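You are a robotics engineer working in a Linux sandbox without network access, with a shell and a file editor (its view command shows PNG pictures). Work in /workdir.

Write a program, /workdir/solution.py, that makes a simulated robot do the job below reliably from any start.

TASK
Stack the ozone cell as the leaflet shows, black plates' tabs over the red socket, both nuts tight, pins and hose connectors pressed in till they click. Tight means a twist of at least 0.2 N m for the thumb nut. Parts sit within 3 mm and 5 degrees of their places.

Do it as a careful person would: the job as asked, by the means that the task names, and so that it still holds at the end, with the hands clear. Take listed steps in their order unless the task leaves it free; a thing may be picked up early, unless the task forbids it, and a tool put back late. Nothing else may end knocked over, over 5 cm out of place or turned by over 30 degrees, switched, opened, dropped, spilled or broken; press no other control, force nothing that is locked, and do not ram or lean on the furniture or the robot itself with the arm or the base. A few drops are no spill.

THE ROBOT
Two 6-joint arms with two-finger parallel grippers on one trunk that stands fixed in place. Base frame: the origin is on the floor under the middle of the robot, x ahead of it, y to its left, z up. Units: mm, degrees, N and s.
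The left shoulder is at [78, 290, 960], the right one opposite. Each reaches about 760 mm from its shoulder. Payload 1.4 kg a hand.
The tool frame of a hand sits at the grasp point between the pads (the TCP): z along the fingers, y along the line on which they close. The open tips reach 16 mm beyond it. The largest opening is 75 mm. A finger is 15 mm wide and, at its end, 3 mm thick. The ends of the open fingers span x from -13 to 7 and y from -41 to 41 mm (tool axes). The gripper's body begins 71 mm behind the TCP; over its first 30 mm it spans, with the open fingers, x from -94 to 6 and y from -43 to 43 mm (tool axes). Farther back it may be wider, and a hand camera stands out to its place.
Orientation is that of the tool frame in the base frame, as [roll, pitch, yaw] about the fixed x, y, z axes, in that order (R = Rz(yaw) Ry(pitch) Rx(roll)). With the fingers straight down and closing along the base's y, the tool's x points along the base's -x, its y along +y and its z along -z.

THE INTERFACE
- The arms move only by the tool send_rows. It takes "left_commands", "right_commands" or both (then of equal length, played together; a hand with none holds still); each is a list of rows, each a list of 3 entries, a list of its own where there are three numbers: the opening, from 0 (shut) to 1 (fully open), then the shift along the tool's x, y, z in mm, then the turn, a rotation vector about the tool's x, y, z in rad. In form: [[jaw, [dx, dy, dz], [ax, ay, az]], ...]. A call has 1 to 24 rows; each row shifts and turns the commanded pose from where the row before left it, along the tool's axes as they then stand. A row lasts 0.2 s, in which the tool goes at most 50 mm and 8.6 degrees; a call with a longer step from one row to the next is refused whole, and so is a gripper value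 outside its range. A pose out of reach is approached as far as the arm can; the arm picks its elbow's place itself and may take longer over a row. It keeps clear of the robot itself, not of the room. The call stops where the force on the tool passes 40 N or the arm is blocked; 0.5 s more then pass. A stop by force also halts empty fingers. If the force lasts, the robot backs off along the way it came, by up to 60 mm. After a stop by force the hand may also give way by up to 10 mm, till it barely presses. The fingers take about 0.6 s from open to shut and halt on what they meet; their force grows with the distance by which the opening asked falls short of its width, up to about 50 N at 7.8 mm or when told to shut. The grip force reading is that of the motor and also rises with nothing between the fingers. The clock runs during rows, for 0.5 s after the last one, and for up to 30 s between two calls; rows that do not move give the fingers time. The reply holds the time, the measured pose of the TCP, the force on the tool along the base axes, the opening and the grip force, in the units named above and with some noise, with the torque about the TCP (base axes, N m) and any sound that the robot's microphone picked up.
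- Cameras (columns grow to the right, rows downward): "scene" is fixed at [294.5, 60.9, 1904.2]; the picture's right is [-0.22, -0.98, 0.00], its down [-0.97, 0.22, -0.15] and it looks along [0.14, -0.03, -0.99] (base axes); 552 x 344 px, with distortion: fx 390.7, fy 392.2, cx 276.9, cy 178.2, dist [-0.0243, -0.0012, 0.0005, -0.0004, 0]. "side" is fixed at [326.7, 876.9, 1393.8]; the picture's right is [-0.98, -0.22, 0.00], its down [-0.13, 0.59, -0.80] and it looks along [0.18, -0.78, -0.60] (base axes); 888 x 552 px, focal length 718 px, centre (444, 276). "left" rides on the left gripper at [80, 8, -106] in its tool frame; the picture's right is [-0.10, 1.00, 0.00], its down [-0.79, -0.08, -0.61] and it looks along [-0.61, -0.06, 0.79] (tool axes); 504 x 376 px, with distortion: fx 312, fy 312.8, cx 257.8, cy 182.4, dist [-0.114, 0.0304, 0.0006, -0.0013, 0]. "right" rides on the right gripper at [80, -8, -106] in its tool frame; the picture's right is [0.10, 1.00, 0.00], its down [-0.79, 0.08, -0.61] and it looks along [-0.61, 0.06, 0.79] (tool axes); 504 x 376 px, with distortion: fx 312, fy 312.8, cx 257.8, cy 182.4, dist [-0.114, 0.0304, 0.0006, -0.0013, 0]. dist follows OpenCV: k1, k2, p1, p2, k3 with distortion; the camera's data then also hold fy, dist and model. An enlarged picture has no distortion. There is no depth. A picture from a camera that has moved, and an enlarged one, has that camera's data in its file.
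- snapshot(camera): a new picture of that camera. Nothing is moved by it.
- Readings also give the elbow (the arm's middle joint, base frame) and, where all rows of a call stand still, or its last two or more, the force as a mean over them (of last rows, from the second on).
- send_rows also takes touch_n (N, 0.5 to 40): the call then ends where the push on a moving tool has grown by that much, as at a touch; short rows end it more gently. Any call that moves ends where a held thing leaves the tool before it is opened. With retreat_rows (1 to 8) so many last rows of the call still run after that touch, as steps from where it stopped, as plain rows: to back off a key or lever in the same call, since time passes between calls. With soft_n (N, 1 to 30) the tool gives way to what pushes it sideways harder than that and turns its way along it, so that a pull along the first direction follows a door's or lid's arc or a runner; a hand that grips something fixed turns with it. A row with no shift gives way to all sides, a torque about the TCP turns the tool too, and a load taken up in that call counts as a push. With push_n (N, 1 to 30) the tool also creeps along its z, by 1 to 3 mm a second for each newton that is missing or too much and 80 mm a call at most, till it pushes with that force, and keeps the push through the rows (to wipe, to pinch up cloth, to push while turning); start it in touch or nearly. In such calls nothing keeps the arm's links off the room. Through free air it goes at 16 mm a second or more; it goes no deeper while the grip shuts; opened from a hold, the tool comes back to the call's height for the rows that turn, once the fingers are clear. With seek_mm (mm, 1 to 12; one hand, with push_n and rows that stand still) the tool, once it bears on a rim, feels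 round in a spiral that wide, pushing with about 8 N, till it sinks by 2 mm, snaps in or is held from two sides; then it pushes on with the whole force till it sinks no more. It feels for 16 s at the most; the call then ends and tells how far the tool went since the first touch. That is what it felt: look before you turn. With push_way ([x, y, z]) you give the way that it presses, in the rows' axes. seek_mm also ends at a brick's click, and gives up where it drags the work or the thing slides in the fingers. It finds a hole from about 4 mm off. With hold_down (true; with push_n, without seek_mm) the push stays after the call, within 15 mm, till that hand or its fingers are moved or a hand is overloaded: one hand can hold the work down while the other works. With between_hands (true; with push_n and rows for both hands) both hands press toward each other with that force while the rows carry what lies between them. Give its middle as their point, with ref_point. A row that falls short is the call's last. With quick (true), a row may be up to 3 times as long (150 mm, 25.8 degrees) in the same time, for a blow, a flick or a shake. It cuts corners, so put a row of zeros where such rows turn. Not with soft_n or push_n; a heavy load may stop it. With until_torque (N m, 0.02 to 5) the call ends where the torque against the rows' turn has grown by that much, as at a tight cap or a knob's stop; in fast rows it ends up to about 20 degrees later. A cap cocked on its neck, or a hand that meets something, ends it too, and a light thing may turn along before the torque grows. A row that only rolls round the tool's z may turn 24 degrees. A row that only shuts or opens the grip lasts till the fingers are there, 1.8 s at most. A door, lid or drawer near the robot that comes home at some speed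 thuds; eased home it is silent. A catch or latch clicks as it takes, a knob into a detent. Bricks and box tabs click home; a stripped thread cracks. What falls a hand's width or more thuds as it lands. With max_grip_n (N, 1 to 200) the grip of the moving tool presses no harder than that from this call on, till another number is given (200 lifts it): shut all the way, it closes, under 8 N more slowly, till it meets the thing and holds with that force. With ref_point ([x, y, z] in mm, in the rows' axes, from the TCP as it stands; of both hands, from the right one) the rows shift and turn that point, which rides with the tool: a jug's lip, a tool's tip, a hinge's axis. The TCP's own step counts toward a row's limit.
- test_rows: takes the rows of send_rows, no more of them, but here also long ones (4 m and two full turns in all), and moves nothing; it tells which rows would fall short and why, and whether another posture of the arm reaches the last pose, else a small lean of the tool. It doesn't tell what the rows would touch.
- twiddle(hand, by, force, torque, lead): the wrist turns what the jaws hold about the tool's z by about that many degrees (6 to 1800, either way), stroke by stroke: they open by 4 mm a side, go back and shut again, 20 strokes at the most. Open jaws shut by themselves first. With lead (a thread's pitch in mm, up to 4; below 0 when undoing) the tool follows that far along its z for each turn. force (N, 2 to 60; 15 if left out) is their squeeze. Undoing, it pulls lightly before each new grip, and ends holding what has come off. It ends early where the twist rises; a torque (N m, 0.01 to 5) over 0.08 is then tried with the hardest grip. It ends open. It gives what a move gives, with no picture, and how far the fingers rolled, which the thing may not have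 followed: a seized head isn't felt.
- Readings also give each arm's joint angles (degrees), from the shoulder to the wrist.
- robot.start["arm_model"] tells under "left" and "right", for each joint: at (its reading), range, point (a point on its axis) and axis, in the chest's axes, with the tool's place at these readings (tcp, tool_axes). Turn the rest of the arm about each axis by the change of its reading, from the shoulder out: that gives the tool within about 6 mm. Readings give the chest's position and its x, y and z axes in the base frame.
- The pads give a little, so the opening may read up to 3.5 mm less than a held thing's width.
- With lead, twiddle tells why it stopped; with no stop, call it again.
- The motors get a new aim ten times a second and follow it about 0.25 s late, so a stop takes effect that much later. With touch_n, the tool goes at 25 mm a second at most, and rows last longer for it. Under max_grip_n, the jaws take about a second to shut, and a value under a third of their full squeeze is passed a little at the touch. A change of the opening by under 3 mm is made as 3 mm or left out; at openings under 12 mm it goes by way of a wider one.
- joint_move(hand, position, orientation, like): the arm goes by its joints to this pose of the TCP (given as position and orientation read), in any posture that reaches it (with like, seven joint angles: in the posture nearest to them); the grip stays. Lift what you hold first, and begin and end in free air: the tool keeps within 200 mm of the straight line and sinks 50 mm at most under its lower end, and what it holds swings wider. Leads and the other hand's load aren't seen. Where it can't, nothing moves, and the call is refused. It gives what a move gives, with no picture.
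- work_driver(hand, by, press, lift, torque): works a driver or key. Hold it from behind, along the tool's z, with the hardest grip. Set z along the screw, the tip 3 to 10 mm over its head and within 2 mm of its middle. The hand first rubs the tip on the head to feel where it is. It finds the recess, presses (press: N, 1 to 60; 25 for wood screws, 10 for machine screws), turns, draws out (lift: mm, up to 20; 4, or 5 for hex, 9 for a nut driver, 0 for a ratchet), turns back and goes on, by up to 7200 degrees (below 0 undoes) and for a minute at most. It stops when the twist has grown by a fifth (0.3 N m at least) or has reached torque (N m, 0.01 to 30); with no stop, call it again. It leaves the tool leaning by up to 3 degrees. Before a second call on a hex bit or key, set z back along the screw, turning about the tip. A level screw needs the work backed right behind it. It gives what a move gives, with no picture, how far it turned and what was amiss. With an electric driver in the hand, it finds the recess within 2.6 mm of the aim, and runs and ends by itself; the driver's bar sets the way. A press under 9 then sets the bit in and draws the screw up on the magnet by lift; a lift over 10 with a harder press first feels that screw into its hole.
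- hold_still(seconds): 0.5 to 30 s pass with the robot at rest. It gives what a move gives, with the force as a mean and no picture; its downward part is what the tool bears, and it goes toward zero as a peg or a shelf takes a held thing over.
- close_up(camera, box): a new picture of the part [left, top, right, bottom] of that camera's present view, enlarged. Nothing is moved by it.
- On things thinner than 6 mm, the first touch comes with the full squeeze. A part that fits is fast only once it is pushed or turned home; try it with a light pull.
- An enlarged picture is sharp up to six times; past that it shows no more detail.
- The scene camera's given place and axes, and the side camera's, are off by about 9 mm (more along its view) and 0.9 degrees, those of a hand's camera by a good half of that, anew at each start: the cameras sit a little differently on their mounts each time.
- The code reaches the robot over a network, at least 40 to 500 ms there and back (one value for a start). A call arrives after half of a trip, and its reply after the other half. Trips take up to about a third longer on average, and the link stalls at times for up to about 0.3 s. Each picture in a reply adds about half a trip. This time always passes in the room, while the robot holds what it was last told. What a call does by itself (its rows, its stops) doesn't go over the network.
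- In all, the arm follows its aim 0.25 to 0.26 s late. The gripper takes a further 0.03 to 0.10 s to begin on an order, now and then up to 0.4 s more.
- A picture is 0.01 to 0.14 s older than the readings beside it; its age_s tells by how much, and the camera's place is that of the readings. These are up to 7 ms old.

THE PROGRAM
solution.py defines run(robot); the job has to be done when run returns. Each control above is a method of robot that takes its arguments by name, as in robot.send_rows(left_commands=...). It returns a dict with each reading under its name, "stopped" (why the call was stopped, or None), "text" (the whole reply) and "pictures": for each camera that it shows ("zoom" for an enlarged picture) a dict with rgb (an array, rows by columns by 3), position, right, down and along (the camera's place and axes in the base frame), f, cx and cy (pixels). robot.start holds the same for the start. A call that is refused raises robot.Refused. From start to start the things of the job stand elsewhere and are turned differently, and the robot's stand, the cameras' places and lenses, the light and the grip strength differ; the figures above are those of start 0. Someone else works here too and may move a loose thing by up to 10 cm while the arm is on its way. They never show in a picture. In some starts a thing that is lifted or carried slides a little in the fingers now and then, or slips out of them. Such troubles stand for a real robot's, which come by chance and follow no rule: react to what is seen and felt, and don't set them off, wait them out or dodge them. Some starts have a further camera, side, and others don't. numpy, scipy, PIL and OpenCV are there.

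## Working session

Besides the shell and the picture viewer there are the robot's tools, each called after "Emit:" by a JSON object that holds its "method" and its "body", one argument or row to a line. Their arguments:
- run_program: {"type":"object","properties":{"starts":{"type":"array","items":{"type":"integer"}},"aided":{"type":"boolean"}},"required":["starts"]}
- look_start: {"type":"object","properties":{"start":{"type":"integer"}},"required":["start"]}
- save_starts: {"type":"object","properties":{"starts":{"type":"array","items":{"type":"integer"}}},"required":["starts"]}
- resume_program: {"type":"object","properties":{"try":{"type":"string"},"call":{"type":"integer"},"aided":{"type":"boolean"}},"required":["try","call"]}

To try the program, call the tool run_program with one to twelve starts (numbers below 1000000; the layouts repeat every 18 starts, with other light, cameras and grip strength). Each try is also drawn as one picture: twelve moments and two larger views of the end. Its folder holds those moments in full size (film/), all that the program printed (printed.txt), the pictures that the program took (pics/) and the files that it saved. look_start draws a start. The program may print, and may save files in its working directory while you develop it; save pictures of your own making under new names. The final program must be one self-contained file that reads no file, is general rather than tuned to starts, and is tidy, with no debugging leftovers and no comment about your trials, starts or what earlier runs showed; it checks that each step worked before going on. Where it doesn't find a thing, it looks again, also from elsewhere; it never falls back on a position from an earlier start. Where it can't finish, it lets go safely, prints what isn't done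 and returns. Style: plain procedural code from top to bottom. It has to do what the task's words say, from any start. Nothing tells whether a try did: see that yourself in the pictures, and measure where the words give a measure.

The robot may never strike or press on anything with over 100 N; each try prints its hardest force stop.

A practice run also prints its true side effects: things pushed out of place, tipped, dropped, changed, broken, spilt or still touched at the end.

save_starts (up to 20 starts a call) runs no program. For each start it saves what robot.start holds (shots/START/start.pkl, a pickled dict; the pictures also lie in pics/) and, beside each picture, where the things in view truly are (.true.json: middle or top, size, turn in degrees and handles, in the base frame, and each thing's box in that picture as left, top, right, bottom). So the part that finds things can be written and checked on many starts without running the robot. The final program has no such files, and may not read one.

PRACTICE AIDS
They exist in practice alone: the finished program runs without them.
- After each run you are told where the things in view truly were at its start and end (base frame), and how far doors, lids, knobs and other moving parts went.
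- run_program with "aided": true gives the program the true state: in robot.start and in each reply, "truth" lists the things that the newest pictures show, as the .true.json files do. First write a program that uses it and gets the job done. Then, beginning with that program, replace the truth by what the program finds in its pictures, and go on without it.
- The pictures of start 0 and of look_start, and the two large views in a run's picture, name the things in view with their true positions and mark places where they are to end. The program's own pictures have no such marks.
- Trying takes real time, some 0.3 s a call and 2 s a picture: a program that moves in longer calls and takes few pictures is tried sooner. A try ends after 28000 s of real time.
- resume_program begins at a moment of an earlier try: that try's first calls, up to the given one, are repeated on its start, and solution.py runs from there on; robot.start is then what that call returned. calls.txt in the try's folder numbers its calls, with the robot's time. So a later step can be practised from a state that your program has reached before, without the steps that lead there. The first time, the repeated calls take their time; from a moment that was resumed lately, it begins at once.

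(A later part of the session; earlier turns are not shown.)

```bash
cd /workdir && cat build.sh && cat dev/m1.py && cat dev/debug.py && ./build.sh dev/m1.py && wc -l solution.py src/*
```

```text
#!/bin/bash
# ./build.sh            -> final program
# ./build.sh dev/x.py   -> library + debugging hooks + test main
cd /workdir
if [ -z "$1" ]; then python3 - <<'P'
import glob
open('solution.py','w').write('\n\n'.join(open(f).read().strip('\n')+'\n' for f in sorted(glob.glob('src/*.py'))))
P
else (for f in src/*.py; do cat $f; echo; echo; done; cat dev/debug.py; for f in "$@"; do cat $f; done) > solution.py; fi
python3 -m py_compile solution.py
D["limit"]=1500; D["real"]=3300
_do_step=do_step
def do_step(step):
    if 'views' not in S: S['views']={k:{a:b for a,b in v.items() if a!='rgb'} for k,v in S['robot'].start['pictures'].items()}; checkpoint('start')
    _do_step(step); checkpoint(str(step))
run=guarded(run)
import pickle, time, traceback
np.set_printoptions(precision=1,suppress=True,linewidth=200)
D={'calls':0,'n':0,'t0':time.time(),'log':[]}
def draw(pic,items,k=1):
    im=cv2.resize(pic['rgb'][:,:,::-1],None,fx=k,fy=k,interpolation=cv2.INTER_CUBIC)
    for shape,T,col in items:
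        P,uv,n=edge_points(pic,shape,T,6)
        for u in (uv+.5)*k-.5: cv2.circle(im,(int(u[0]*16),int(u[1]*16)),8,col,-1,cv2.LINE_AA,4)
    return im
def desc(thing,m):
    if 'hook' in m:
        T=thing['T']@m['hook']; return '%s-drag%d(l%d,o%d)'%(m['hand'][0],norm(m['shift']),deg(np.arccos(-T[2,2])),m['opening'])
    T=thing['T']@m['grip']['G']; U=m['spot']['T']@m['turned']; f=lambda T:'%d/%d'%(round(deg(np.arcsin(-T[2,0]))),round(deg(np.arcsin(T[2,1]))))
    return '%s[w%d %s>%s d%d]%s'%(m['hand'][0],m['grip']['across'],f(T),f(U),m['drop'],'' if m['final'] else '@%d,%d,%d'%tuple(m['spot']['T'][:3,3]))
def fmt(a):
    if isinstance(a,(float,np.floating)): return '%.2f'%a if abs(a)<10 else '%.1f'%a
    if isinstance(a,(tuple,list)): return '('+' '.join(map(fmt,a))+')'
    return ' '.join(str(a).split()).replace('[ ','[')
def dbg(*a,pic=None,move=None):
    s=' '.join(map(fmt,a))
    if move: s+=' '+desc(*move)
    if pic is not None:
        name='p%03d'%pic.get('no',D['calls']); s+=' <%s>'%name
        d={k:v for k,v in pic.items() if isinstance(k,str) and k not in('gx','gy','screens')}
        d['C']=camera_of(pic)[0]; back=inv(d['C']); items=[]
        for t in THINGS:
            if t['state']=='held': motion_of(t); items.append((t['shape'],back@t['T'],(0,255,255),t['kind']))
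            elif t['state'] in('loose','lost') or t['kind'] not in FLAT[:3] or t is S.get('in work'): items.append((t['shape'],back@t['T'],(0,255,0),t['kind']))
        d['things']=[(i[3],i[1]) for i in items]; pic['screens']=[]
        if 'hand' in pic: d['mount']=ARM[pic['hand']]['mount']
        pickle.dump(d,open(name+'.pkl','wb')); cv2.imwrite(name+'.jpg',draw(pic,[i[:3] for i in items],1.5))
    open('log.txt','a').write('%d %s\n'%(D['calls'],s))
_call,_call_camera=call,call_camera
def call(name,**a):
    D['calls']+=1; D['n']+=1
    if D['n']>D.get('limit',1300) or time.time()-D['t0']>D.get('real',5000): raise RuntimeError('limit')
    r=_call(name,**a)
    for h in SIDE:
        if h+'_commands' in a and 'trim' in ARM[h]: D['log'].append((D['calls'],h,ARM[h]['q'].copy(),ARM[h]['trim'].copy(),ARM[h]['way'].copy(),ARM[h]['push'].copy(),read_joints(h),r[h+'_force'],r[h+'_moment'],r[h+'_grip_width'],ARM[h]['held'] is not None))
    x=[l for l in r['text'].split('\n') if l.strip() and ('short' in l or not l.strip().startswith(('left','right','chest','clock','stops so far')))]
    if name not in('snapshot','close_up') and (x or r['stopped']): dbg('  TEXT',' / '.join(x)[:260])
    return r
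def call_camera(name,**a):
    D['calls']+=1; return _call_camera(name,**a)
_photo=photo
def photo(*a,**k):
    p=_photo(*a,**k); p['no']=D['calls']; return p
def checkpoint(name):
    S['reply']=dict(S['reply'],pictures={}); pickle.dump(({k:v for k,v in S.items() if k not in('robot',) and not(isinstance(k,tuple))},ARM,THINGS,D['calls']),open('ck_%s.pkl'%name,'wb')); pickle.dump(D['log'],open('joints.pkl','wb'))
    dbg('CK',name,'clock',S['reply']['clock'],'real %.0f'%(time.time()-D['t0']))
def restore(robot,path):
    s,a,t,D['calls']=pickle.load(open('/workdir/runs/'+path+'.pkl','rb')); S.clear(); S.update(s,robot=robot); S.setdefault('snaps',0); ARM.clear(); ARM.update(a); THINGS[:]=t
    for x in THINGS: x['shape']=SHAPE[x['kind']]; x.setdefault('failed',[])
def side(name,P,half=60,cam='side'):
    sd=S['views'][cam]; u,v=pixels(sd,apply(inv(given_pose(sd)),np.array(P,float)))
    p=call_camera('close_up',camera=cam,box=[int(u-half*1.6),int(v-half),int(u+half*1.6),int(v+half)]); cv2.imwrite(name+'.jpg',p['rgb'][:,:,::-1])
def opening_moves(robot):
    begin(robot); S['views']={k:{a:b for a,b in v.items() if a!='rgb'} for k,v in robot.start['pictures'].items()}
    survey(); dbg('survey',[t['kind'] for t in THINGS].__len__())
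    for h in SIDE: learn_arm(h)
    checkpoint('start')
def guarded(f):
    def run(robot):
        try: f(robot)
        except Exception: dbg('EXC',traceback.format_exc()[-700:]); checkpoint('exc'); print('EXC')
    return run
NAMES={'red pin':'red terminal pin','black pin':'black terminal pin','connector':'hose connector','nut':'thumb nut'}
def where(hand):
    B=base_pose(); T=inv(B)@tool(hand)@ARM[hand]['held']['grip']
    return '%s tilt%s F%s'%(T[:3,3],deg(T[:2,2]),np.array(S['reply'][hand+'_force'])@B[:3,:3])
def true_of(hand,thing=None):
    if not D.get('aided'): return ''
    thing=thing or ARM[hand]['held']; motion_of(thing); p=middle_of(thing['kind'],thing['T'])
    r=S['robot'].snapshot(camera=hand); D['calls']+=1
    c=[(norm(t['centre']-p),np.array(t['centre']),t['tilt']) for t in r.get('truth',[]) if t['name']==NAMES[thing['kind']]]
    if not c: return 'TRUE ?'
    d,c,tilt=min(c,key=lambda c:c[0]); return 'TRUE %s tilt %d err %s'%(c,tilt,p-c)
_passable=passable
def passable(hand,path):
    D['calls']+=1; ok=_passable(hand,path)
    if not ok: dbg('BODY',hand,deg(path[0]),deg(path[-1]))
    return ok
  2654 solution.py
   167 src/10_geometry.py
   146 src/20_models.py
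   142 src/30_edges.py
   199 src/40_motion.py
   307 src/50_seeing.py
   353 src/55_survey.py
   374 src/60_planning.py
   311 src/70_handling.py
   258 src/75_fitting.py
    82 src/77_plugs.py
   205 src/80_job.py
  5198 total
```

```bash
cd /workdir && nproc && for d in runs/040_start*; do echo $d $(grep ' CK ' $d/log.txt | tail -1 | cut -c1-80) $(stat -c %y $d/log.txt | cut -c12-19) $(ls -tr $d | head -1); done
```

```text
2
runs/040_start18 411 CK 7 clock 1083.4 real 1029 11:26:12 film.png
runs/040_start19 11:13:04 film.png
runs/040_start21 1051 CK 17 clock 3133.5 real 3161 11:56:40 film.png
runs/040_start23 1007 CK 17 clock 2474.0 real 2420 11:45:21 film.png
runs/040_start24 877 CK 17 clock 2211.1 real 2402 11:44:06 film.png
runs/040_start25 869 CK 16 clock 2422.0 real 2674 11:52:47 film.png
runs/040_start27 334 CK 8 clock 885.3 real 853 11:21:58 film.png
runs/040_start30 696 CK 13 clock 1769.0 real 1925 11:39:17 film.png
runs/040_start31 569 CK 12 clock 1495.5 real 1408 11:35:31 film.png
runs/040_start33 959 CK 17 clock 2415.3 real 2612 11:48:01 film.png
```

Emit:
{"method": "run_program", "body": {
  "starts": [54,55,56,58,61,62,63,65,66,67,68,71]
}}

```text
start 54: the program ran to its end; ended at 2753 s after 1165 calls; force stops 0; side effects: none; picture: runs/042_start54/film.png
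truly, at the start (base frame, mm): cell gasket middle [444.0, 368.0, 759.0], turned -89.0 degrees; anode plate middle [610.0, 387.0, 758.0], turned -89.0 degrees; cell gasket middle [527.0, 369.0, 759.0], turned -89.0 degrees; cathode plate middle [693.0, 388.0, 758.0], turned -89.0 degrees; cell gasket middle [400.0, -180.0, 759.0], turned -90.0 degrees; anode plate middle [649.0, -163.0, 758.0], turned -90.0 degrees; cell gasket middle [483.0, -180.0, 759.0], turned -90.0 degrees; cathode plate middle [566.0, -163.0, 758.0], turned -90.0 degrees; cell gasket middle [717.0, 22.0, 759.0], turned -90.0 degrees; end plate middle [667.0, 190.0, 749.0], turned 94.0 degrees; spacer bush middle [481.0, -63.0, 745.0], turned 43.0 degrees; spacer bush middle [380.0, 376.0, 745.0], turned -109.0 degrees; thumb nut middle [440.0, -18.0, 748.0], turned 90.0 degrees; hose connector middle [364.0, -434.0, 748.0], turned -147.0 degrees; red terminal pin middle [471.0, -353.0, 787.0], turned -158.0 degrees; thumb nut middle [413.0, 33.0, 748.0], turned 88.0 degrees
truly, at the end (base frame, mm): cell gasket middle [551.0, 89.0, 784.0], turned 90.0 degrees; anode plate middle [550.0, 106.0, 774.0], turned -90.0 degrees; cell gasket middle [551.0, 89.0, 770.0], turned 90.0 degrees; cathode plate middle [550.0, 74.0, 794.0], turned 90.0 degrees; cell gasket middle [550.0, 90.0, 791.0], turned -90.0 degrees; anode plate middle [550.0, 107.0, 787.0], turned -90.0 degrees; cell gasket middle [550.0, 89.0, 777.0], turned -90.0 degrees; cathode plate middle [551.0, 72.0, 780.0], turned 90.0 degrees; cell gasket middle [550.0, 90.0, 798.0], turned -90.0 degrees; end plate middle [551.0, 90.0, 809.0], turned 90.0 degrees; spacer bush middle [549.0, 28.0, 817.0], turned 14.0 degrees; spacer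 bush middle [549.0, 152.0, 817.0], turned -138.0 degrees; thumb nut middle [550.0, 28.0, 830.0], turned -46.0 degrees; hose connector middle [551.0, 110.0, 828.0], turned -137.0 degrees; red terminal pin middle [550.0, 188.0, 795.0], turned 173.0 degrees; thumb nut middle [550.0, 152.0, 830.0], turned 57.0 degrees
Trying again: the fingers do not get down beside the connector
Trying again: the connector has not clicked

start 55: the program ran to its end; ended at 2219 s after 990 calls; force stops 0; side effects: none; picture: runs/042_start55/film.png
truly, at the start (base frame, mm): cell gasket middle [73.0, 570.0, 759.0], turned -43.0 degrees; anode plate middle [175.0, 702.0, 758.0], turned -43.0 degrees; cell gasket middle [130.0, 631.0, 759.0], turned -43.0 degrees; cathode plate middle [232.0, 763.0, 758.0], turned -43.0 degrees; cell gasket middle [469.0, 103.0, 759.0], turned -45.0 degrees; anode plate middle [632.0, 292.0, 758.0], turned -45.0 degrees; cell gasket middle [527.0, 162.0, 759.0], turned -45.0 degrees; cathode plate middle [574.0, 233.0, 758.0], turned -45.0 degrees; cell gasket middle [507.0, 428.0, 759.0], turned -49.0 degrees; end plate middle [380.0, 576.0, 749.0], turned -32.0 degrees; spacer bush middle [401.0, 212.0, 745.0], turned -82.0 degrees; spacer bush middle [196.0, 487.0, 745.0], turned 144.0 degrees; thumb nut middle [225.0, 369.0, 748.0], turned -77.0 degrees; hose connector middle [641.0, 230.0, 756.0], turned 124.0 degrees; red terminal pin middle [687.0, 117.0, 787.0], turned -134.0 degrees; thumb nut middle [282.0, 339.0, 748.0], turned -20.0 degrees
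truly, at the end (base frame, mm): cell gasket middle [360.0, 417.0, 798.0], turned 135.0 degrees; anode plate middle [348.0, 430.0, 787.0], turned -45.0 degrees; cell gasket middle [361.0, 417.0, 770.0], turned 135.0 degrees; cathode plate middle [372.0, 406.0, 780.0], turned 135.0 degrees; cell gasket middle [361.0, 417.0, 791.0], turned -45.0 degrees; anode plate middle [349.0, 430.0, 773.0], turned -45.0 degrees; cell gasket middle [360.0, 417.0, 777.0], turned -45.0 degrees; cathode plate middle [373.0, 406.0, 794.0], turned 135.0 degrees; cell gasket middle [360.0, 418.0, 784.0], turned -45.0 degrees; end plate middle [361.0, 417.0, 809.0], turned 135.0 degrees; spacer bush middle [316.0, 460.0, 817.0], turned -127.0 degrees; spacer bush middle [404.0, 373.0, 817.0], turned 38.0 degrees; thumb nut middle [404.0, 373.0, 830.0], turned -67.0 degrees; hose connector middle [636.0, 229.0, 755.0], turned -174.0 degrees; red terminal pin middle [291.0, 486.0, 795.0], turned -134.0 degrees; thumb nut middle [317.0, 461.0, 830.0], turned 62.0 degrees
Trying again: the fingers do not get down beside the grey plate
Trying again: no connector can be reached
Trying again: no connector can be reached
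Trying again: no connector can be reached
Trying again: no connector can be reached
Trying again: no connector can be reached
Trying again: no connector can be reached
Stopped: too many mishaps in a row. Not done: connector

start 56: the program ran to its end; ended at 916 s after 408 calls; force stops 0; side effects: none; picture: runs/042_start56/film.png
truly, at the start (base frame, mm): cell gasket middle [410.0, 327.0, 759.0], turned -79.0 degrees; anode plate middle [570.0, 375.0, 758.0], turned -79.0 degrees; cell gasket middle [492.0, 342.0, 759.0], turned -79.0 degrees; cathode plate middle [651.0, 390.0, 758.0], turned -79.0 degrees; cell gasket middle [364.0, -254.0, 759.0], turned -86.0 degrees; anode plate middle [611.0, -221.0, 758.0], turned -86.0 degrees; cell gasket middle [446.0, -248.0, 759.0], turned -86.0 degrees; cathode plate middle [528.0, -226.0, 758.0], turned -86.0 degrees; cell gasket middle [617.0, -37.0, 759.0], turned -107.0 degrees; end plate middle [653.0, 147.0, 749.0], turned -67.0 degrees; spacer bush middle [327.0, 110.0, 745.0], turned 61.0 degrees; spacer bush middle [382.0, 106.0, 745.0], turned -33.0 degrees; thumb nut middle [392.0, 183.0, 748.0], turned 23.0 degrees; hose connector middle [454.0, -468.0, 748.0], turned -17.0 degrees; red terminal pin middle [463.0, -402.0, 787.0], turned -175.0 degrees; thumb nut middle [345.0, 21.0, 748.0], turned 44.0 degrees
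truly, at the end (base frame, mm): cell gasket middle [499.0, 40.0, 784.0], turned 90.0 degrees; anode plate middle [501.0, 57.0, 788.0], turned -90.0 degrees; cell gasket middle [501.0, 39.0, 770.0], turned 90.0 degrees; cathode plate middle [500.0, 23.0, 781.0], turned 90.0 degrees; cell gasket middle [500.0, 40.0, 791.0], turned -90.0 degrees; anode plate middle [501.0, 57.0, 774.0], turned -90.0 degrees; cell gasket middle [501.0, 40.0, 777.0], turned 90.0 degrees; cathode plate middle [501.0, 23.0, 795.0], turned 90.0 degrees; cell gasket middle [499.0, 39.0, 798.0], turned -90.0 degrees; end plate middle [653.0, 147.0, 749.0], turned -67.0 degrees; spacer bush middle [327.0, 110.0, 745.0], turned 61.0 degrees; spacer bush middle [382.0, 106.0, 745.0], turned -33.0 degrees; thumb nut middle [392.0, 183.0, 748.0], turned 23.0 degrees; hose connector middle [454.0, -468.0, 748.0], turned -17.0 degrees; red terminal pin middle [463.0, -402.0, 787.0], turned -175.0 degrees; thumb nut middle [345.0, 21.0, 748.0], turned 44.0 degrees
Trying again: no end plate can be reached
Trying again: no end plate can be reached
Trying again: no end plate can be reached
Trying again: no end plate can be reached
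Trying again: no end plate can be reached
Trying again: no end plate can be reached
Stopped: too many mishaps in a row. Not done: end plate, bush, bush, nut, nut, red pin, black pin, connector, connector

start 58: the program ran to its end; ended at 2690 s after 1076 calls; force stops 0; side effects: none; picture: runs/042_start58/film.png
truly, at the start (base frame, mm): cell gasket middle [331.0, 463.0, 759.0], turned -96.0 degrees; anode plate middle [498.0, 463.0, 758.0], turned -96.0 degrees; cell gasket middle [414.0, 455.0, 759.0], turned -96.0 degrees; cathode plate middle [580.0, 455.0, 758.0], turned -96.0 degrees; cell gasket middle [290.0, -145.0, 759.0], turned -87.0 degrees; anode plate middle [538.0, -117.0, 758.0], turned -87.0 degrees; cell gasket middle [373.0, -141.0, 759.0], turned -87.0 degrees; cathode plate middle [455.0, -120.0, 758.0], turned -87.0 degrees; cell gasket middle [599.0, 72.0, 759.0], turned -92.0 degrees; end plate middle [610.0, 254.0, 749.0], turned -69.0 degrees; spacer bush middle [353.0, -16.0, 745.0], turned 19.0 degrees; spacer bush middle [392.0, 295.0, 745.0], turned 89.0 degrees; thumb nut middle [283.0, 110.0, 748.0], turned -84.0 degrees; hose connector middle [250.0, 2.0, 748.0], turned 168.0 degrees; red terminal pin middle [428.0, -310.0, 787.0], turned 158.0 degrees; thumb nut middle [276.0, 215.0, 748.0], turned -101.0 degrees
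truly, at the end (base frame, mm): cell gasket middle [450.0, 140.0, 784.0], turned 90.0 degrees; anode plate middle [449.0, 157.0, 774.0], turned -90.0 degrees; cell gasket middle [451.0, 140.0, 770.0], turned 90.0 degrees; cathode plate middle [449.0, 123.0, 794.0], turned 90.0 degrees; cell gasket middle [450.0, 139.0, 791.0], turned -90.0 degrees; anode plate middle [449.0, 157.0, 787.0], turned -90.0 degrees; cell gasket middle [449.0, 140.0, 777.0], turned -90.0 degrees; cathode plate middle [451.0, 123.0, 780.0], turned 90.0 degrees; cell gasket middle [449.0, 140.0, 797.0], turned -90.0 degrees; end plate middle [450.0, 140.0, 809.0], turned -90.0 degrees; spacer bush middle [449.0, 202.0, 817.0], turned 18.0 degrees; spacer bush middle [450.0, 78.0, 817.0], turned 119.0 degrees; thumb nut middle [450.0, 202.0, 830.0], turned -142.0 degrees; hose connector middle [331.0, 6.0, 748.0], turned -60.0 degrees; red terminal pin middle [450.0, 238.0, 795.0], turned 175.0 degrees; thumb nut middle [450.0, 78.0, 830.0], turned 99.0 degrees
Trying again: the left arm was stopped: it fell short
Trying again: the connector has not clicked
Trying again: the fingers do not get down beside the connector
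Trying again: the fingers do not get down beside the connector
Trying again: the connector is not where it was
Trying again: the connector is not where it was
Trying again: the fingers do not get down beside the connector
Trying again: the fingers do not get down beside the connector
Stopped: too many mishaps in a row. Not done: connector

start 61: the program ran to its end; ended at 3128 s after 1173 calls; force stops 0; side effects: none; picture: runs/042_start61/film.png
truly, at the start (base frame, mm): cell gasket middle [346.0, 364.0, 759.0], turned -97.0 degrees; anode plate middle [513.0, 361.0, 758.0], turned -97.0 degrees; cell gasket middle [428.0, 354.0, 759.0], turned -97.0 degrees; cathode plate middle [595.0, 351.0, 758.0], turned -97.0 degrees; cell gasket middle [356.0, -249.0, 759.0], turned -90.0 degrees; anode plate middle [604.0, -231.0, 758.0], turned -90.0 degrees; cell gasket middle [439.0, -249.0, 759.0], turned -90.0 degrees; cathode plate middle [521.0, -232.0, 758.0], turned -90.0 degrees; cell gasket middle [611.0, -44.0, 759.0], turned -81.0 degrees; end plate middle [626.0, 128.0, 749.0], turned -77.0 degrees; spacer bush middle [397.0, 165.0, 745.0], turned 16.0 degrees; spacer bush middle [403.0, 85.0, 745.0], turned 28.0 degrees; thumb nut middle [397.0, -6.0, 748.0], turned -176.0 degrees; hose connector middle [644.0, -184.0, 748.0], turned 117.0 degrees; red terminal pin middle [519.0, -415.0, 787.0], turned 166.0 degrees; thumb nut middle [334.0, 15.0, 748.0], turned 30.0 degrees
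truly, at the end (base frame, mm): cell gasket middle [501.0, 39.0, 784.0], turned 90.0 degrees; anode plate middle [501.0, 57.0, 774.0], turned -90.0 degrees; cell gasket middle [499.0, 40.0, 770.0], turned 90.0 degrees; cathode plate middle [501.0, 24.0, 794.0], turned 90.0 degrees; cell gasket middle [500.0, 40.0, 791.0], turned -90.0 degrees; anode plate middle [499.0, 56.0, 787.0], turned -90.0 degrees; cell gasket middle [501.0, 40.0, 777.0], turned -90.0 degrees; cathode plate middle [499.0, 22.0, 780.0], turned 90.0 degrees; cell gasket middle [500.0, 40.0, 798.0], turned -90.0 degrees; end plate middle [500.0, 40.0, 809.0], turned -90.0 degrees; spacer bush middle [500.0, 101.0, 817.0], turned 86.0 degrees; spacer bush middle [500.0, -22.0, 817.0], turned -46.0 degrees; thumb nut middle [500.0, 102.0, 830.0], turned 2.0 degrees; hose connector middle [500.0, 20.0, 828.0], turned 165.0 degrees; red terminal pin middle [500.0, 138.0, 795.0], turned -116.0 degrees; thumb nut middle [500.0, -22.0, 830.0], turned -127.0 degrees
Trying again: the fingers do not get down beside the bush
Trying again: the connector is not where it was
Trying again: the arm does not come to rest where it should

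start 62: the program ran to its end; ended at 2416 s after 973 calls; force stops 0; side effects: none; picture: runs/042_start62/film.png
truly, at the start (base frame, mm): cell gasket middle [309.0, 365.0, 759.0], turned -89.0 degrees; anode plate middle [474.0, 385.0, 758.0], turned -89.0 degrees; cell gasket middle [392.0, 367.0, 759.0], turned -89.0 degrees; cathode plate middle [557.0, 386.0, 758.0], turned -89.0 degrees; cell gasket middle [279.0, -182.0, 759.0], turned -93.0 degrees; anode plate middle [529.0, -177.0, 758.0], turned -93.0 degrees; cell gasket middle [362.0, -186.0, 759.0], turned -93.0 degrees; cathode plate middle [446.0, -173.0, 758.0], turned -93.0 degrees; cell gasket middle [588.0, 16.0, 759.0], turned -93.0 degrees; end plate middle [594.0, 186.0, 749.0], turned -84.0 degrees; spacer bush middle [328.0, 503.0, 745.0], turned -144.0 degrees; spacer bush middle [274.0, 104.0, 745.0], turned 89.0 degrees; thumb nut middle [331.0, 90.0, 748.0], turned -108.0 degrees; hose connector middle [548.0, -385.0, 748.0], turned 174.0 degrees; red terminal pin middle [433.0, -315.0, 787.0], turned 178.0 degrees; thumb nut middle [367.0, -12.0, 748.0], turned 16.0 degrees
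truly, at the end (base frame, mm): cell gasket middle [450.0, 90.0, 784.0], turned 90.0 degrees; anode plate middle [450.0, 107.0, 773.0], turned -91.0 degrees; cell gasket middle [450.0, 90.0, 770.0], turned 89.0 degrees; cathode plate middle [449.0, 73.0, 794.0], turned 90.0 degrees; cell gasket middle [450.0, 90.0, 791.0], turned -90.0 degrees; anode plate middle [450.0, 107.0, 787.0], turned -90.0 degrees; cell gasket middle [450.0, 90.0, 777.0], turned -90.0 degrees; cathode plate middle [450.0, 74.0, 780.0], turned 90.0 degrees; cell gasket middle [450.0, 90.0, 798.0], turned -90.0 degrees; end plate middle [450.0, 89.0, 809.0], turned -90.0 degrees; spacer bush middle [450.0, 27.0, 817.0], turned -160.0 degrees; spacer bush middle [449.0, 151.0, 817.0], turned 178.0 degrees; thumb nut middle [450.0, 28.0, 830.0], turned -17.0 degrees; hose connector middle [450.0, 109.0, 828.0], turned 168.0 degrees; red terminal pin middle [450.0, 188.0, 795.0], turned -46.0 degrees; thumb nut middle [450.0, 152.0, 830.0], turned -3.0 degrees
Trying again: no bush can be reached
Trying again: the fingers missed the nut

start 63: the program ran to its end; ended at 2937 s after 1133 calls; force stops 0; side effects: none; picture: runs/042_start63/film.png
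truly, at the start (base frame, mm): cell gasket middle [356.0, 327.0, 759.0], turned -94.0 degrees; anode plate middle [523.0, 332.0, 758.0], turned -94.0 degrees; cell gasket middle [439.0, 321.0, 759.0], turned -94.0 degrees; cathode plate middle [606.0, 326.0, 758.0], turned -94.0 degrees; cell gasket middle [383.0, -248.0, 759.0], turned -91.0 degrees; anode plate middle [632.0, -234.0, 758.0], turned -91.0 degrees; cell gasket middle [466.0, -249.0, 759.0], turned -91.0 degrees; cathode plate middle [549.0, -233.0, 758.0], turned -91.0 degrees; cell gasket middle [650.0, -49.0, 759.0], turned -95.0 degrees; end plate middle [614.0, 126.0, 749.0], turned -90.0 degrees; spacer bush middle [408.0, -93.0, 745.0], turned 67.0 degrees; spacer bush middle [411.0, 146.0, 745.0], turned 102.0 degrees; thumb nut middle [336.0, 136.0, 748.0], turned -175.0 degrees; hose connector middle [383.0, -454.0, 748.0], turned 147.0 degrees; red terminal pin middle [494.0, -399.0, 787.0], turned -176.0 degrees; thumb nut middle [376.0, 50.0, 748.0], turned 90.0 degrees
truly, at the end (base frame, mm): cell gasket middle [500.0, 41.0, 784.0], turned 90.0 degrees; anode plate middle [500.0, 58.0, 773.0], turned -90.0 degrees; cell gasket middle [501.0, 41.0, 770.0], turned 90.0 degrees; cathode plate middle [500.0, 23.0, 794.0], turned 90.0 degrees; cell gasket middle [500.0, 40.0, 791.0], turned -90.0 degrees; anode plate middle [500.0, 57.0, 787.0], turned -90.0 degrees; cell gasket middle [500.0, 40.0, 777.0], turned -90.0 degrees; cathode plate middle [500.0, 23.0, 780.0], turned 90.0 degrees; cell gasket middle [501.0, 41.0, 798.0], turned -90.0 degrees; end plate middle [499.0, 41.0, 809.0], turned 90.0 degrees; spacer bush middle [500.0, 102.0, 817.0], turned 143.0 degrees; thumb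 nut middle [500.0, 102.0, 830.0], turned -77.0 degrees; hose connector middle [499.0, 61.0, 828.0], turned 152.0 degrees; red terminal pin middle [500.0, 138.0, 795.0], turned -160.0 degrees; thumb nut middle [500.0, -22.0, 830.0], turned 161.0 degrees; hose connector middle [499.0, 21.0, 828.0], turned -77.0 degrees
Trying again: the arm does not come to rest where it should

start 65: the program ran to its end; ended at 2527 s after 1014 calls; force stops 0; side effects: none; picture: runs/042_start65/film.png
truly, at the start (base frame, mm): cell gasket middle [325.0, 472.0, 759.0], turned -99.0 degrees; anode plate middle [491.0, 463.0, 758.0], turned -99.0 degrees; cell gasket middle [407.0, 459.0, 759.0], turned -99.0 degrees; cathode plate middle [573.0, 450.0, 758.0], turned -99.0 degrees; cell gasket middle [300.0, -130.0, 759.0], turned -90.0 degrees; anode plate middle [549.0, -113.0, 758.0], turned -90.0 degrees; cell gasket middle [383.0, -130.0, 759.0], turned -90.0 degrees; cathode plate middle [466.0, -113.0, 758.0], turned -90.0 degrees; cell gasket middle [618.0, 53.0, 759.0], turned -98.0 degrees; end plate middle [610.0, 224.0, 749.0], turned 92.0 degrees; spacer bush middle [350.0, 123.0, 745.0], turned 144.0 degrees; spacer bush middle [300.0, 125.0, 745.0], turned -85.0 degrees; thumb nut middle [379.0, -18.0, 748.0], turned 112.0 degrees; hose connector middle [618.0, -99.0, 748.0], turned -58.0 degrees; red terminal pin middle [567.0, -317.0, 787.0], turned 157.0 degrees; thumb nut middle [253.0, 41.0, 748.0], turned 140.0 degrees
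truly, at the end (base frame, mm): cell gasket middle [450.0, 141.0, 784.0], turned 90.0 degrees; anode plate middle [451.0, 158.0, 774.0], turned -90.0 degrees; cell gasket middle [451.0, 140.0, 770.0], turned 90.0 degrees; cathode plate middle [450.0, 122.0, 794.0], turned 90.0 degrees; cell gasket middle [450.0, 139.0, 791.0], turned -90.0 degrees; anode plate middle [449.0, 156.0, 787.0], turned -90.0 degrees; cell gasket middle [451.0, 140.0, 777.0], turned -90.0 degrees; cathode plate middle [451.0, 122.0, 780.0], turned 90.0 degrees; cell gasket middle [450.0, 139.0, 798.0], turned -90.0 degrees; end plate middle [450.0, 140.0, 809.0], turned 89.0 degrees; spacer bush middle [450.0, 78.0, 817.0], turned -65.0 degrees; spacer bush middle [450.0, 201.0, 817.0], turned -75.0 degrees; thumb nut middle [450.0, 78.0, 830.0], turned 33.0 degrees; hose connector middle [449.0, 120.0, 827.0], turned 119.0 degrees; red terminal pin middle [450.0, 238.0, 795.0], turned -160.0 degrees; thumb nut middle [450.0, 202.0, 830.0], turned 124.0 degrees

start 66: the program ran to its end; ended at 2672 s after 1188 calls; force stops 0; side effects: none; picture: runs/042_start66/film.png
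truly, at the start (base frame, mm): cell gasket middle [369.0, 422.0, 759.0], turned -93.0 degrees; anode plate middle [536.0, 430.0, 758.0], turned -93.0 degrees; cell gasket middle [452.0, 418.0, 759.0], turned -93.0 degrees; cathode plate middle [618.0, 426.0, 758.0], turned -93.0 degrees; cell gasket middle [404.0, -167.0, 759.0], turned -101.0 degrees; anode plate middle [652.0, -198.0, 758.0], turned -101.0 degrees; cell gasket middle [486.0, -183.0, 759.0], turned -101.0 degrees; cathode plate middle [570.0, -182.0, 758.0], turned -101.0 degrees; cell gasket middle [606.0, 22.0, 759.0], turned -95.0 degrees; end plate middle [669.0, 191.0, 749.0], turned -91.0 degrees; spacer bush middle [387.0, 160.0, 745.0], turned 160.0 degrees; spacer bush middle [343.0, 207.0, 745.0], turned -124.0 degrees; thumb nut middle [382.0, 85.0, 748.0], turned -52.0 degrees; hose connector middle [356.0, -334.0, 748.0], turned 102.0 degrees; red terminal pin middle [492.0, -328.0, 787.0], turned 179.0 degrees; thumb nut middle [317.0, -60.0, 748.0], turned -169.0 degrees
truly, at the end (base frame, mm): cell gasket middle [499.0, 90.0, 784.0], turned 90.0 degrees; anode plate middle [499.0, 108.0, 774.0], turned -90.0 degrees; cell gasket middle [500.0, 91.0, 770.0], turned 90.0 degrees; cathode plate middle [499.0, 74.0, 794.0], turned 90.0 degrees; cell gasket middle [500.0, 89.0, 791.0], turned -90.0 degrees; anode plate middle [500.0, 107.0, 787.0], turned -90.0 degrees; cell gasket middle [500.0, 91.0, 777.0], turned -90.0 degrees; cathode plate middle [500.0, 73.0, 780.0], turned 90.0 degrees; cell gasket middle [500.0, 89.0, 797.0], turned -90.0 degrees; end plate middle [500.0, 90.0, 809.0], turned -90.0 degrees; spacer bush middle [499.0, 27.0, 817.0], turned 176.0 degrees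; spacer bush middle [499.0, 151.0, 817.0], turned -141.0 degrees; thumb nut middle [500.0, 28.0, 830.0], turned 152.0 degrees; hose connector middle [499.0, 70.0, 830.0], turned -106.0 degrees; red terminal pin middle [500.0, 188.0, 795.0], turned 18.0 degrees; thumb nut middle [500.0, 152.0, 830.0], turned -94.0 degrees
Trying again: the pin does not find its socket
Trying again: the red pin is not where it was
Trying again: the connector is not where it was
Trying again: the connector is not where it was

start 67: the program ran to its end; ended at 3095 s after 1271 calls; force stops 0; side effects: none; picture: runs/042_start67/film.png
truly, at the start (base frame, mm): cell gasket middle [342.0, 422.0, 759.0], turned -87.0 degrees; anode plate middle [507.0, 448.0, 758.0], turned -87.0 degrees; cell gasket middle [425.0, 427.0, 759.0], turned -87.0 degrees; cathode plate middle [590.0, 452.0, 758.0], turned -87.0 degrees; cell gasket middle [361.0, -117.0, 759.0], turned -94.0 degrees; anode plate middle [611.0, -117.0, 758.0], turned -94.0 degrees; cell gasket middle [444.0, -123.0, 759.0], turned -94.0 degrees; cathode plate middle [528.0, -112.0, 758.0], turned -94.0 degrees; cell gasket middle [613.0, 60.0, 759.0], turned -87.0 degrees; end plate middle [653.0, 227.0, 749.0], turned -90.0 degrees; spacer bush middle [485.0, 316.0, 745.0], turned 99.0 degrees; spacer bush middle [447.0, 318.0, 745.0], turned -123.0 degrees; thumb nut middle [382.0, 58.0, 748.0], turned 173.0 degrees; hose connector middle [576.0, -92.0, 764.0], turned -107.0 degrees; red terminal pin middle [521.0, -275.0, 787.0], turned -180.0 degrees; thumb nut middle [682.0, -24.0, 748.0], turned 95.0 degrees
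truly, at the end (base frame, mm): cell gasket middle [500.0, 139.0, 784.0], turned 91.0 degrees; anode plate middle [501.0, 157.0, 787.0], turned -90.0 degrees; cell gasket middle [500.0, 141.0, 770.0], turned 90.0 degrees; cathode plate middle [499.0, 122.0, 780.0], turned 90.0 degrees; cell gasket middle [500.0, 139.0, 791.0], turned -90.0 degrees; anode plate middle [499.0, 158.0, 774.0], turned -90.0 degrees; cell gasket middle [500.0, 139.0, 777.0], turned -90.0 degrees; cathode plate middle [500.0, 122.0, 794.0], turned 90.0 degrees; cell gasket middle [500.0, 140.0, 798.0], turned -90.0 degrees; end plate middle [500.0, 139.0, 809.0], turned -90.0 degrees; spacer bush middle [499.0, 202.0, 817.0], turned -68.0 degrees; spacer bush middle [499.0, 78.0, 817.0], turned 71.0 degrees; thumb nut middle [500.0, 202.0, 830.0], turned 26.0 degrees; hose connector middle [500.0, 120.0, 827.0], turned -180.0 degrees; red terminal pin middle [500.0, 238.0, 795.0], turned 163.0 degrees; thumb nut middle [500.0, 78.0, 830.0], turned 78.0 degrees
Trying again: no connector can be reached
Trying again: the connector is not where it was
Trying again: the connector is not where it was
Trying again: the arm does not come to rest where it should
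Trying again: the arm does not come to rest where it should

start 68: the program ran to its end; ended at 2499 s after 1043 calls; force stops 0; side effects: none; picture: runs/042_start68/film.png
truly, at the start (base frame, mm): cell gasket middle [375.0, 358.0, 759.0], turned -91.0 degrees; anode plate middle [541.0, 372.0, 758.0], turned -91.0 degrees; cell gasket middle [458.0, 357.0, 759.0], turned -91.0 degrees; cathode plate middle [624.0, 371.0, 758.0], turned -91.0 degrees; cell gasket middle [350.0, -212.0, 759.0], turned -96.0 degrees; anode plate middle [600.0, -221.0, 758.0], turned -96.0 degrees; cell gasket middle [433.0, -220.0, 759.0], turned -96.0 degrees; cathode plate middle [517.0, -212.0, 758.0], turned -96.0 degrees; cell gasket middle [646.0, 3.0, 759.0], turned -68.0 degrees; end plate middle [645.0, 183.0, 749.0], turned -113.0 degrees; spacer bush middle [401.0, 138.0, 745.0], turned 103.0 degrees; spacer bush middle [483.0, 231.0, 745.0], turned -168.0 degrees; thumb nut middle [326.0, 50.0, 748.0], turned -121.0 degrees; hose connector middle [621.0, -398.0, 748.0], turned 148.0 degrees; red terminal pin middle [467.0, -398.0, 787.0], turned 172.0 degrees; thumb nut middle [350.0, 196.0, 748.0], turned -108.0 degrees
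truly, at the end (base frame, mm): cell gasket middle [500.0, 40.0, 784.0], turned 90.0 degrees; anode plate middle [501.0, 57.0, 774.0], turned -90.0 degrees; cell gasket middle [500.0, 40.0, 770.0], turned 90.0 degrees; cathode plate middle [500.0, 23.0, 794.0], turned 90.0 degrees; cell gasket middle [499.0, 41.0, 791.0], turned -90.0 degrees; anode plate middle [499.0, 57.0, 787.0], turned -90.0 degrees; cell gasket middle [499.0, 40.0, 777.0], turned -90.0 degrees; cathode plate middle [499.0, 23.0, 780.0], turned 90.0 degrees; cell gasket middle [500.0, 39.0, 797.0], turned -90.0 degrees; end plate middle [499.0, 40.0, 809.0], turned -90.0 degrees; spacer bush middle [500.0, -22.0, 817.0], turned 56.0 degrees; spacer bush middle [500.0, 102.0, 817.0], turned 40.0 degrees; thumb nut middle [500.0, 102.0, 830.0], turned 58.0 degrees; hose connector middle [499.0, 60.0, 827.0], turned 143.0 degrees; red terminal pin middle [500.0, 138.0, 795.0], turned -109.0 degrees; thumb nut middle [500.0, -22.0, 830.0], turned 81.0 degrees
Trying again: the right arm was stopped: stopped in row 5 (right hand): the held thing left the tool; the commanded pose is now the measured one
Trying again: the left arm was stopped: stopped in row 6 (left hand): the held thing left the tool; the commanded pose is now the measured one

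start 71: the program ran to its end; ended at 2250 s after 992 calls; force stops 0; side effects: none; picture: runs/042_start71/film.png
truly, at the start (base frame, mm): cell gasket middle [367.0, 292.0, 759.0], turned -81.0 degrees; anode plate middle [529.0, 333.0, 758.0], turned -81.0 degrees; cell gasket middle [449.0, 304.0, 759.0], turned -81.0 degrees; cathode plate middle [611.0, 346.0, 758.0], turned -81.0 degrees; cell gasket middle [397.0, -217.0, 759.0], turned -99.0 degrees; anode plate middle [646.0, -240.0, 758.0], turned -99.0 degrees; cell gasket middle [479.0, -230.0, 759.0], turned -99.0 degrees; cathode plate middle [564.0, -227.0, 758.0], turned -99.0 degrees; cell gasket middle [666.0, -40.0, 759.0], turned -93.0 degrees; end plate middle [619.0, 135.0, 749.0], turned 93.0 degrees; spacer bush middle [392.0, 89.0, 745.0], turned 52.0 degrees; spacer bush middle [300.0, 94.0, 745.0], turned 169.0 degrees; thumb nut middle [327.0, 19.0, 748.0], turned -167.0 degrees; hose connector middle [315.0, -374.0, 748.0], turned -156.0 degrees; red terminal pin middle [527.0, -397.0, 787.0], turned 180.0 degrees; thumb nut middle [524.0, 196.0, 748.0], turned 86.0 degrees
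truly, at the end (base frame, mm): cell gasket middle [501.0, 39.0, 784.0], turned 90.0 degrees; anode plate middle [501.0, 57.0, 774.0], turned -90.0 degrees; cell gasket middle [500.0, 40.0, 770.0], turned 90.0 degrees; cathode plate middle [500.0, 23.0, 794.0], turned 90.0 degrees; cell gasket middle [500.0, 40.0, 791.0], turned -90.0 degrees; anode plate middle [500.0, 57.0, 787.0], turned -90.0 degrees; cell gasket middle [500.0, 40.0, 777.0], turned -90.0 degrees; cathode plate middle [500.0, 23.0, 780.0], turned 89.0 degrees; cell gasket middle [499.0, 40.0, 798.0], turned -90.0 degrees; end plate middle [500.0, 40.0, 809.0], turned -90.0 degrees; spacer bush middle [500.0, -22.0, 817.0], turned 20.0 degrees; spacer bush middle [500.0, 101.0, 817.0], turned -15.0 degrees; thumb nut middle [500.0, 102.0, 830.0], turned -128.0 degrees; hose connector middle [500.0, 20.0, 827.0], turned 165.0 degrees; red terminal pin middle [500.0, 138.0, 795.0], turned -62.0 degrees; thumb nut middle [500.0, -22.0, 830.0], turned 41.0 degrees
```

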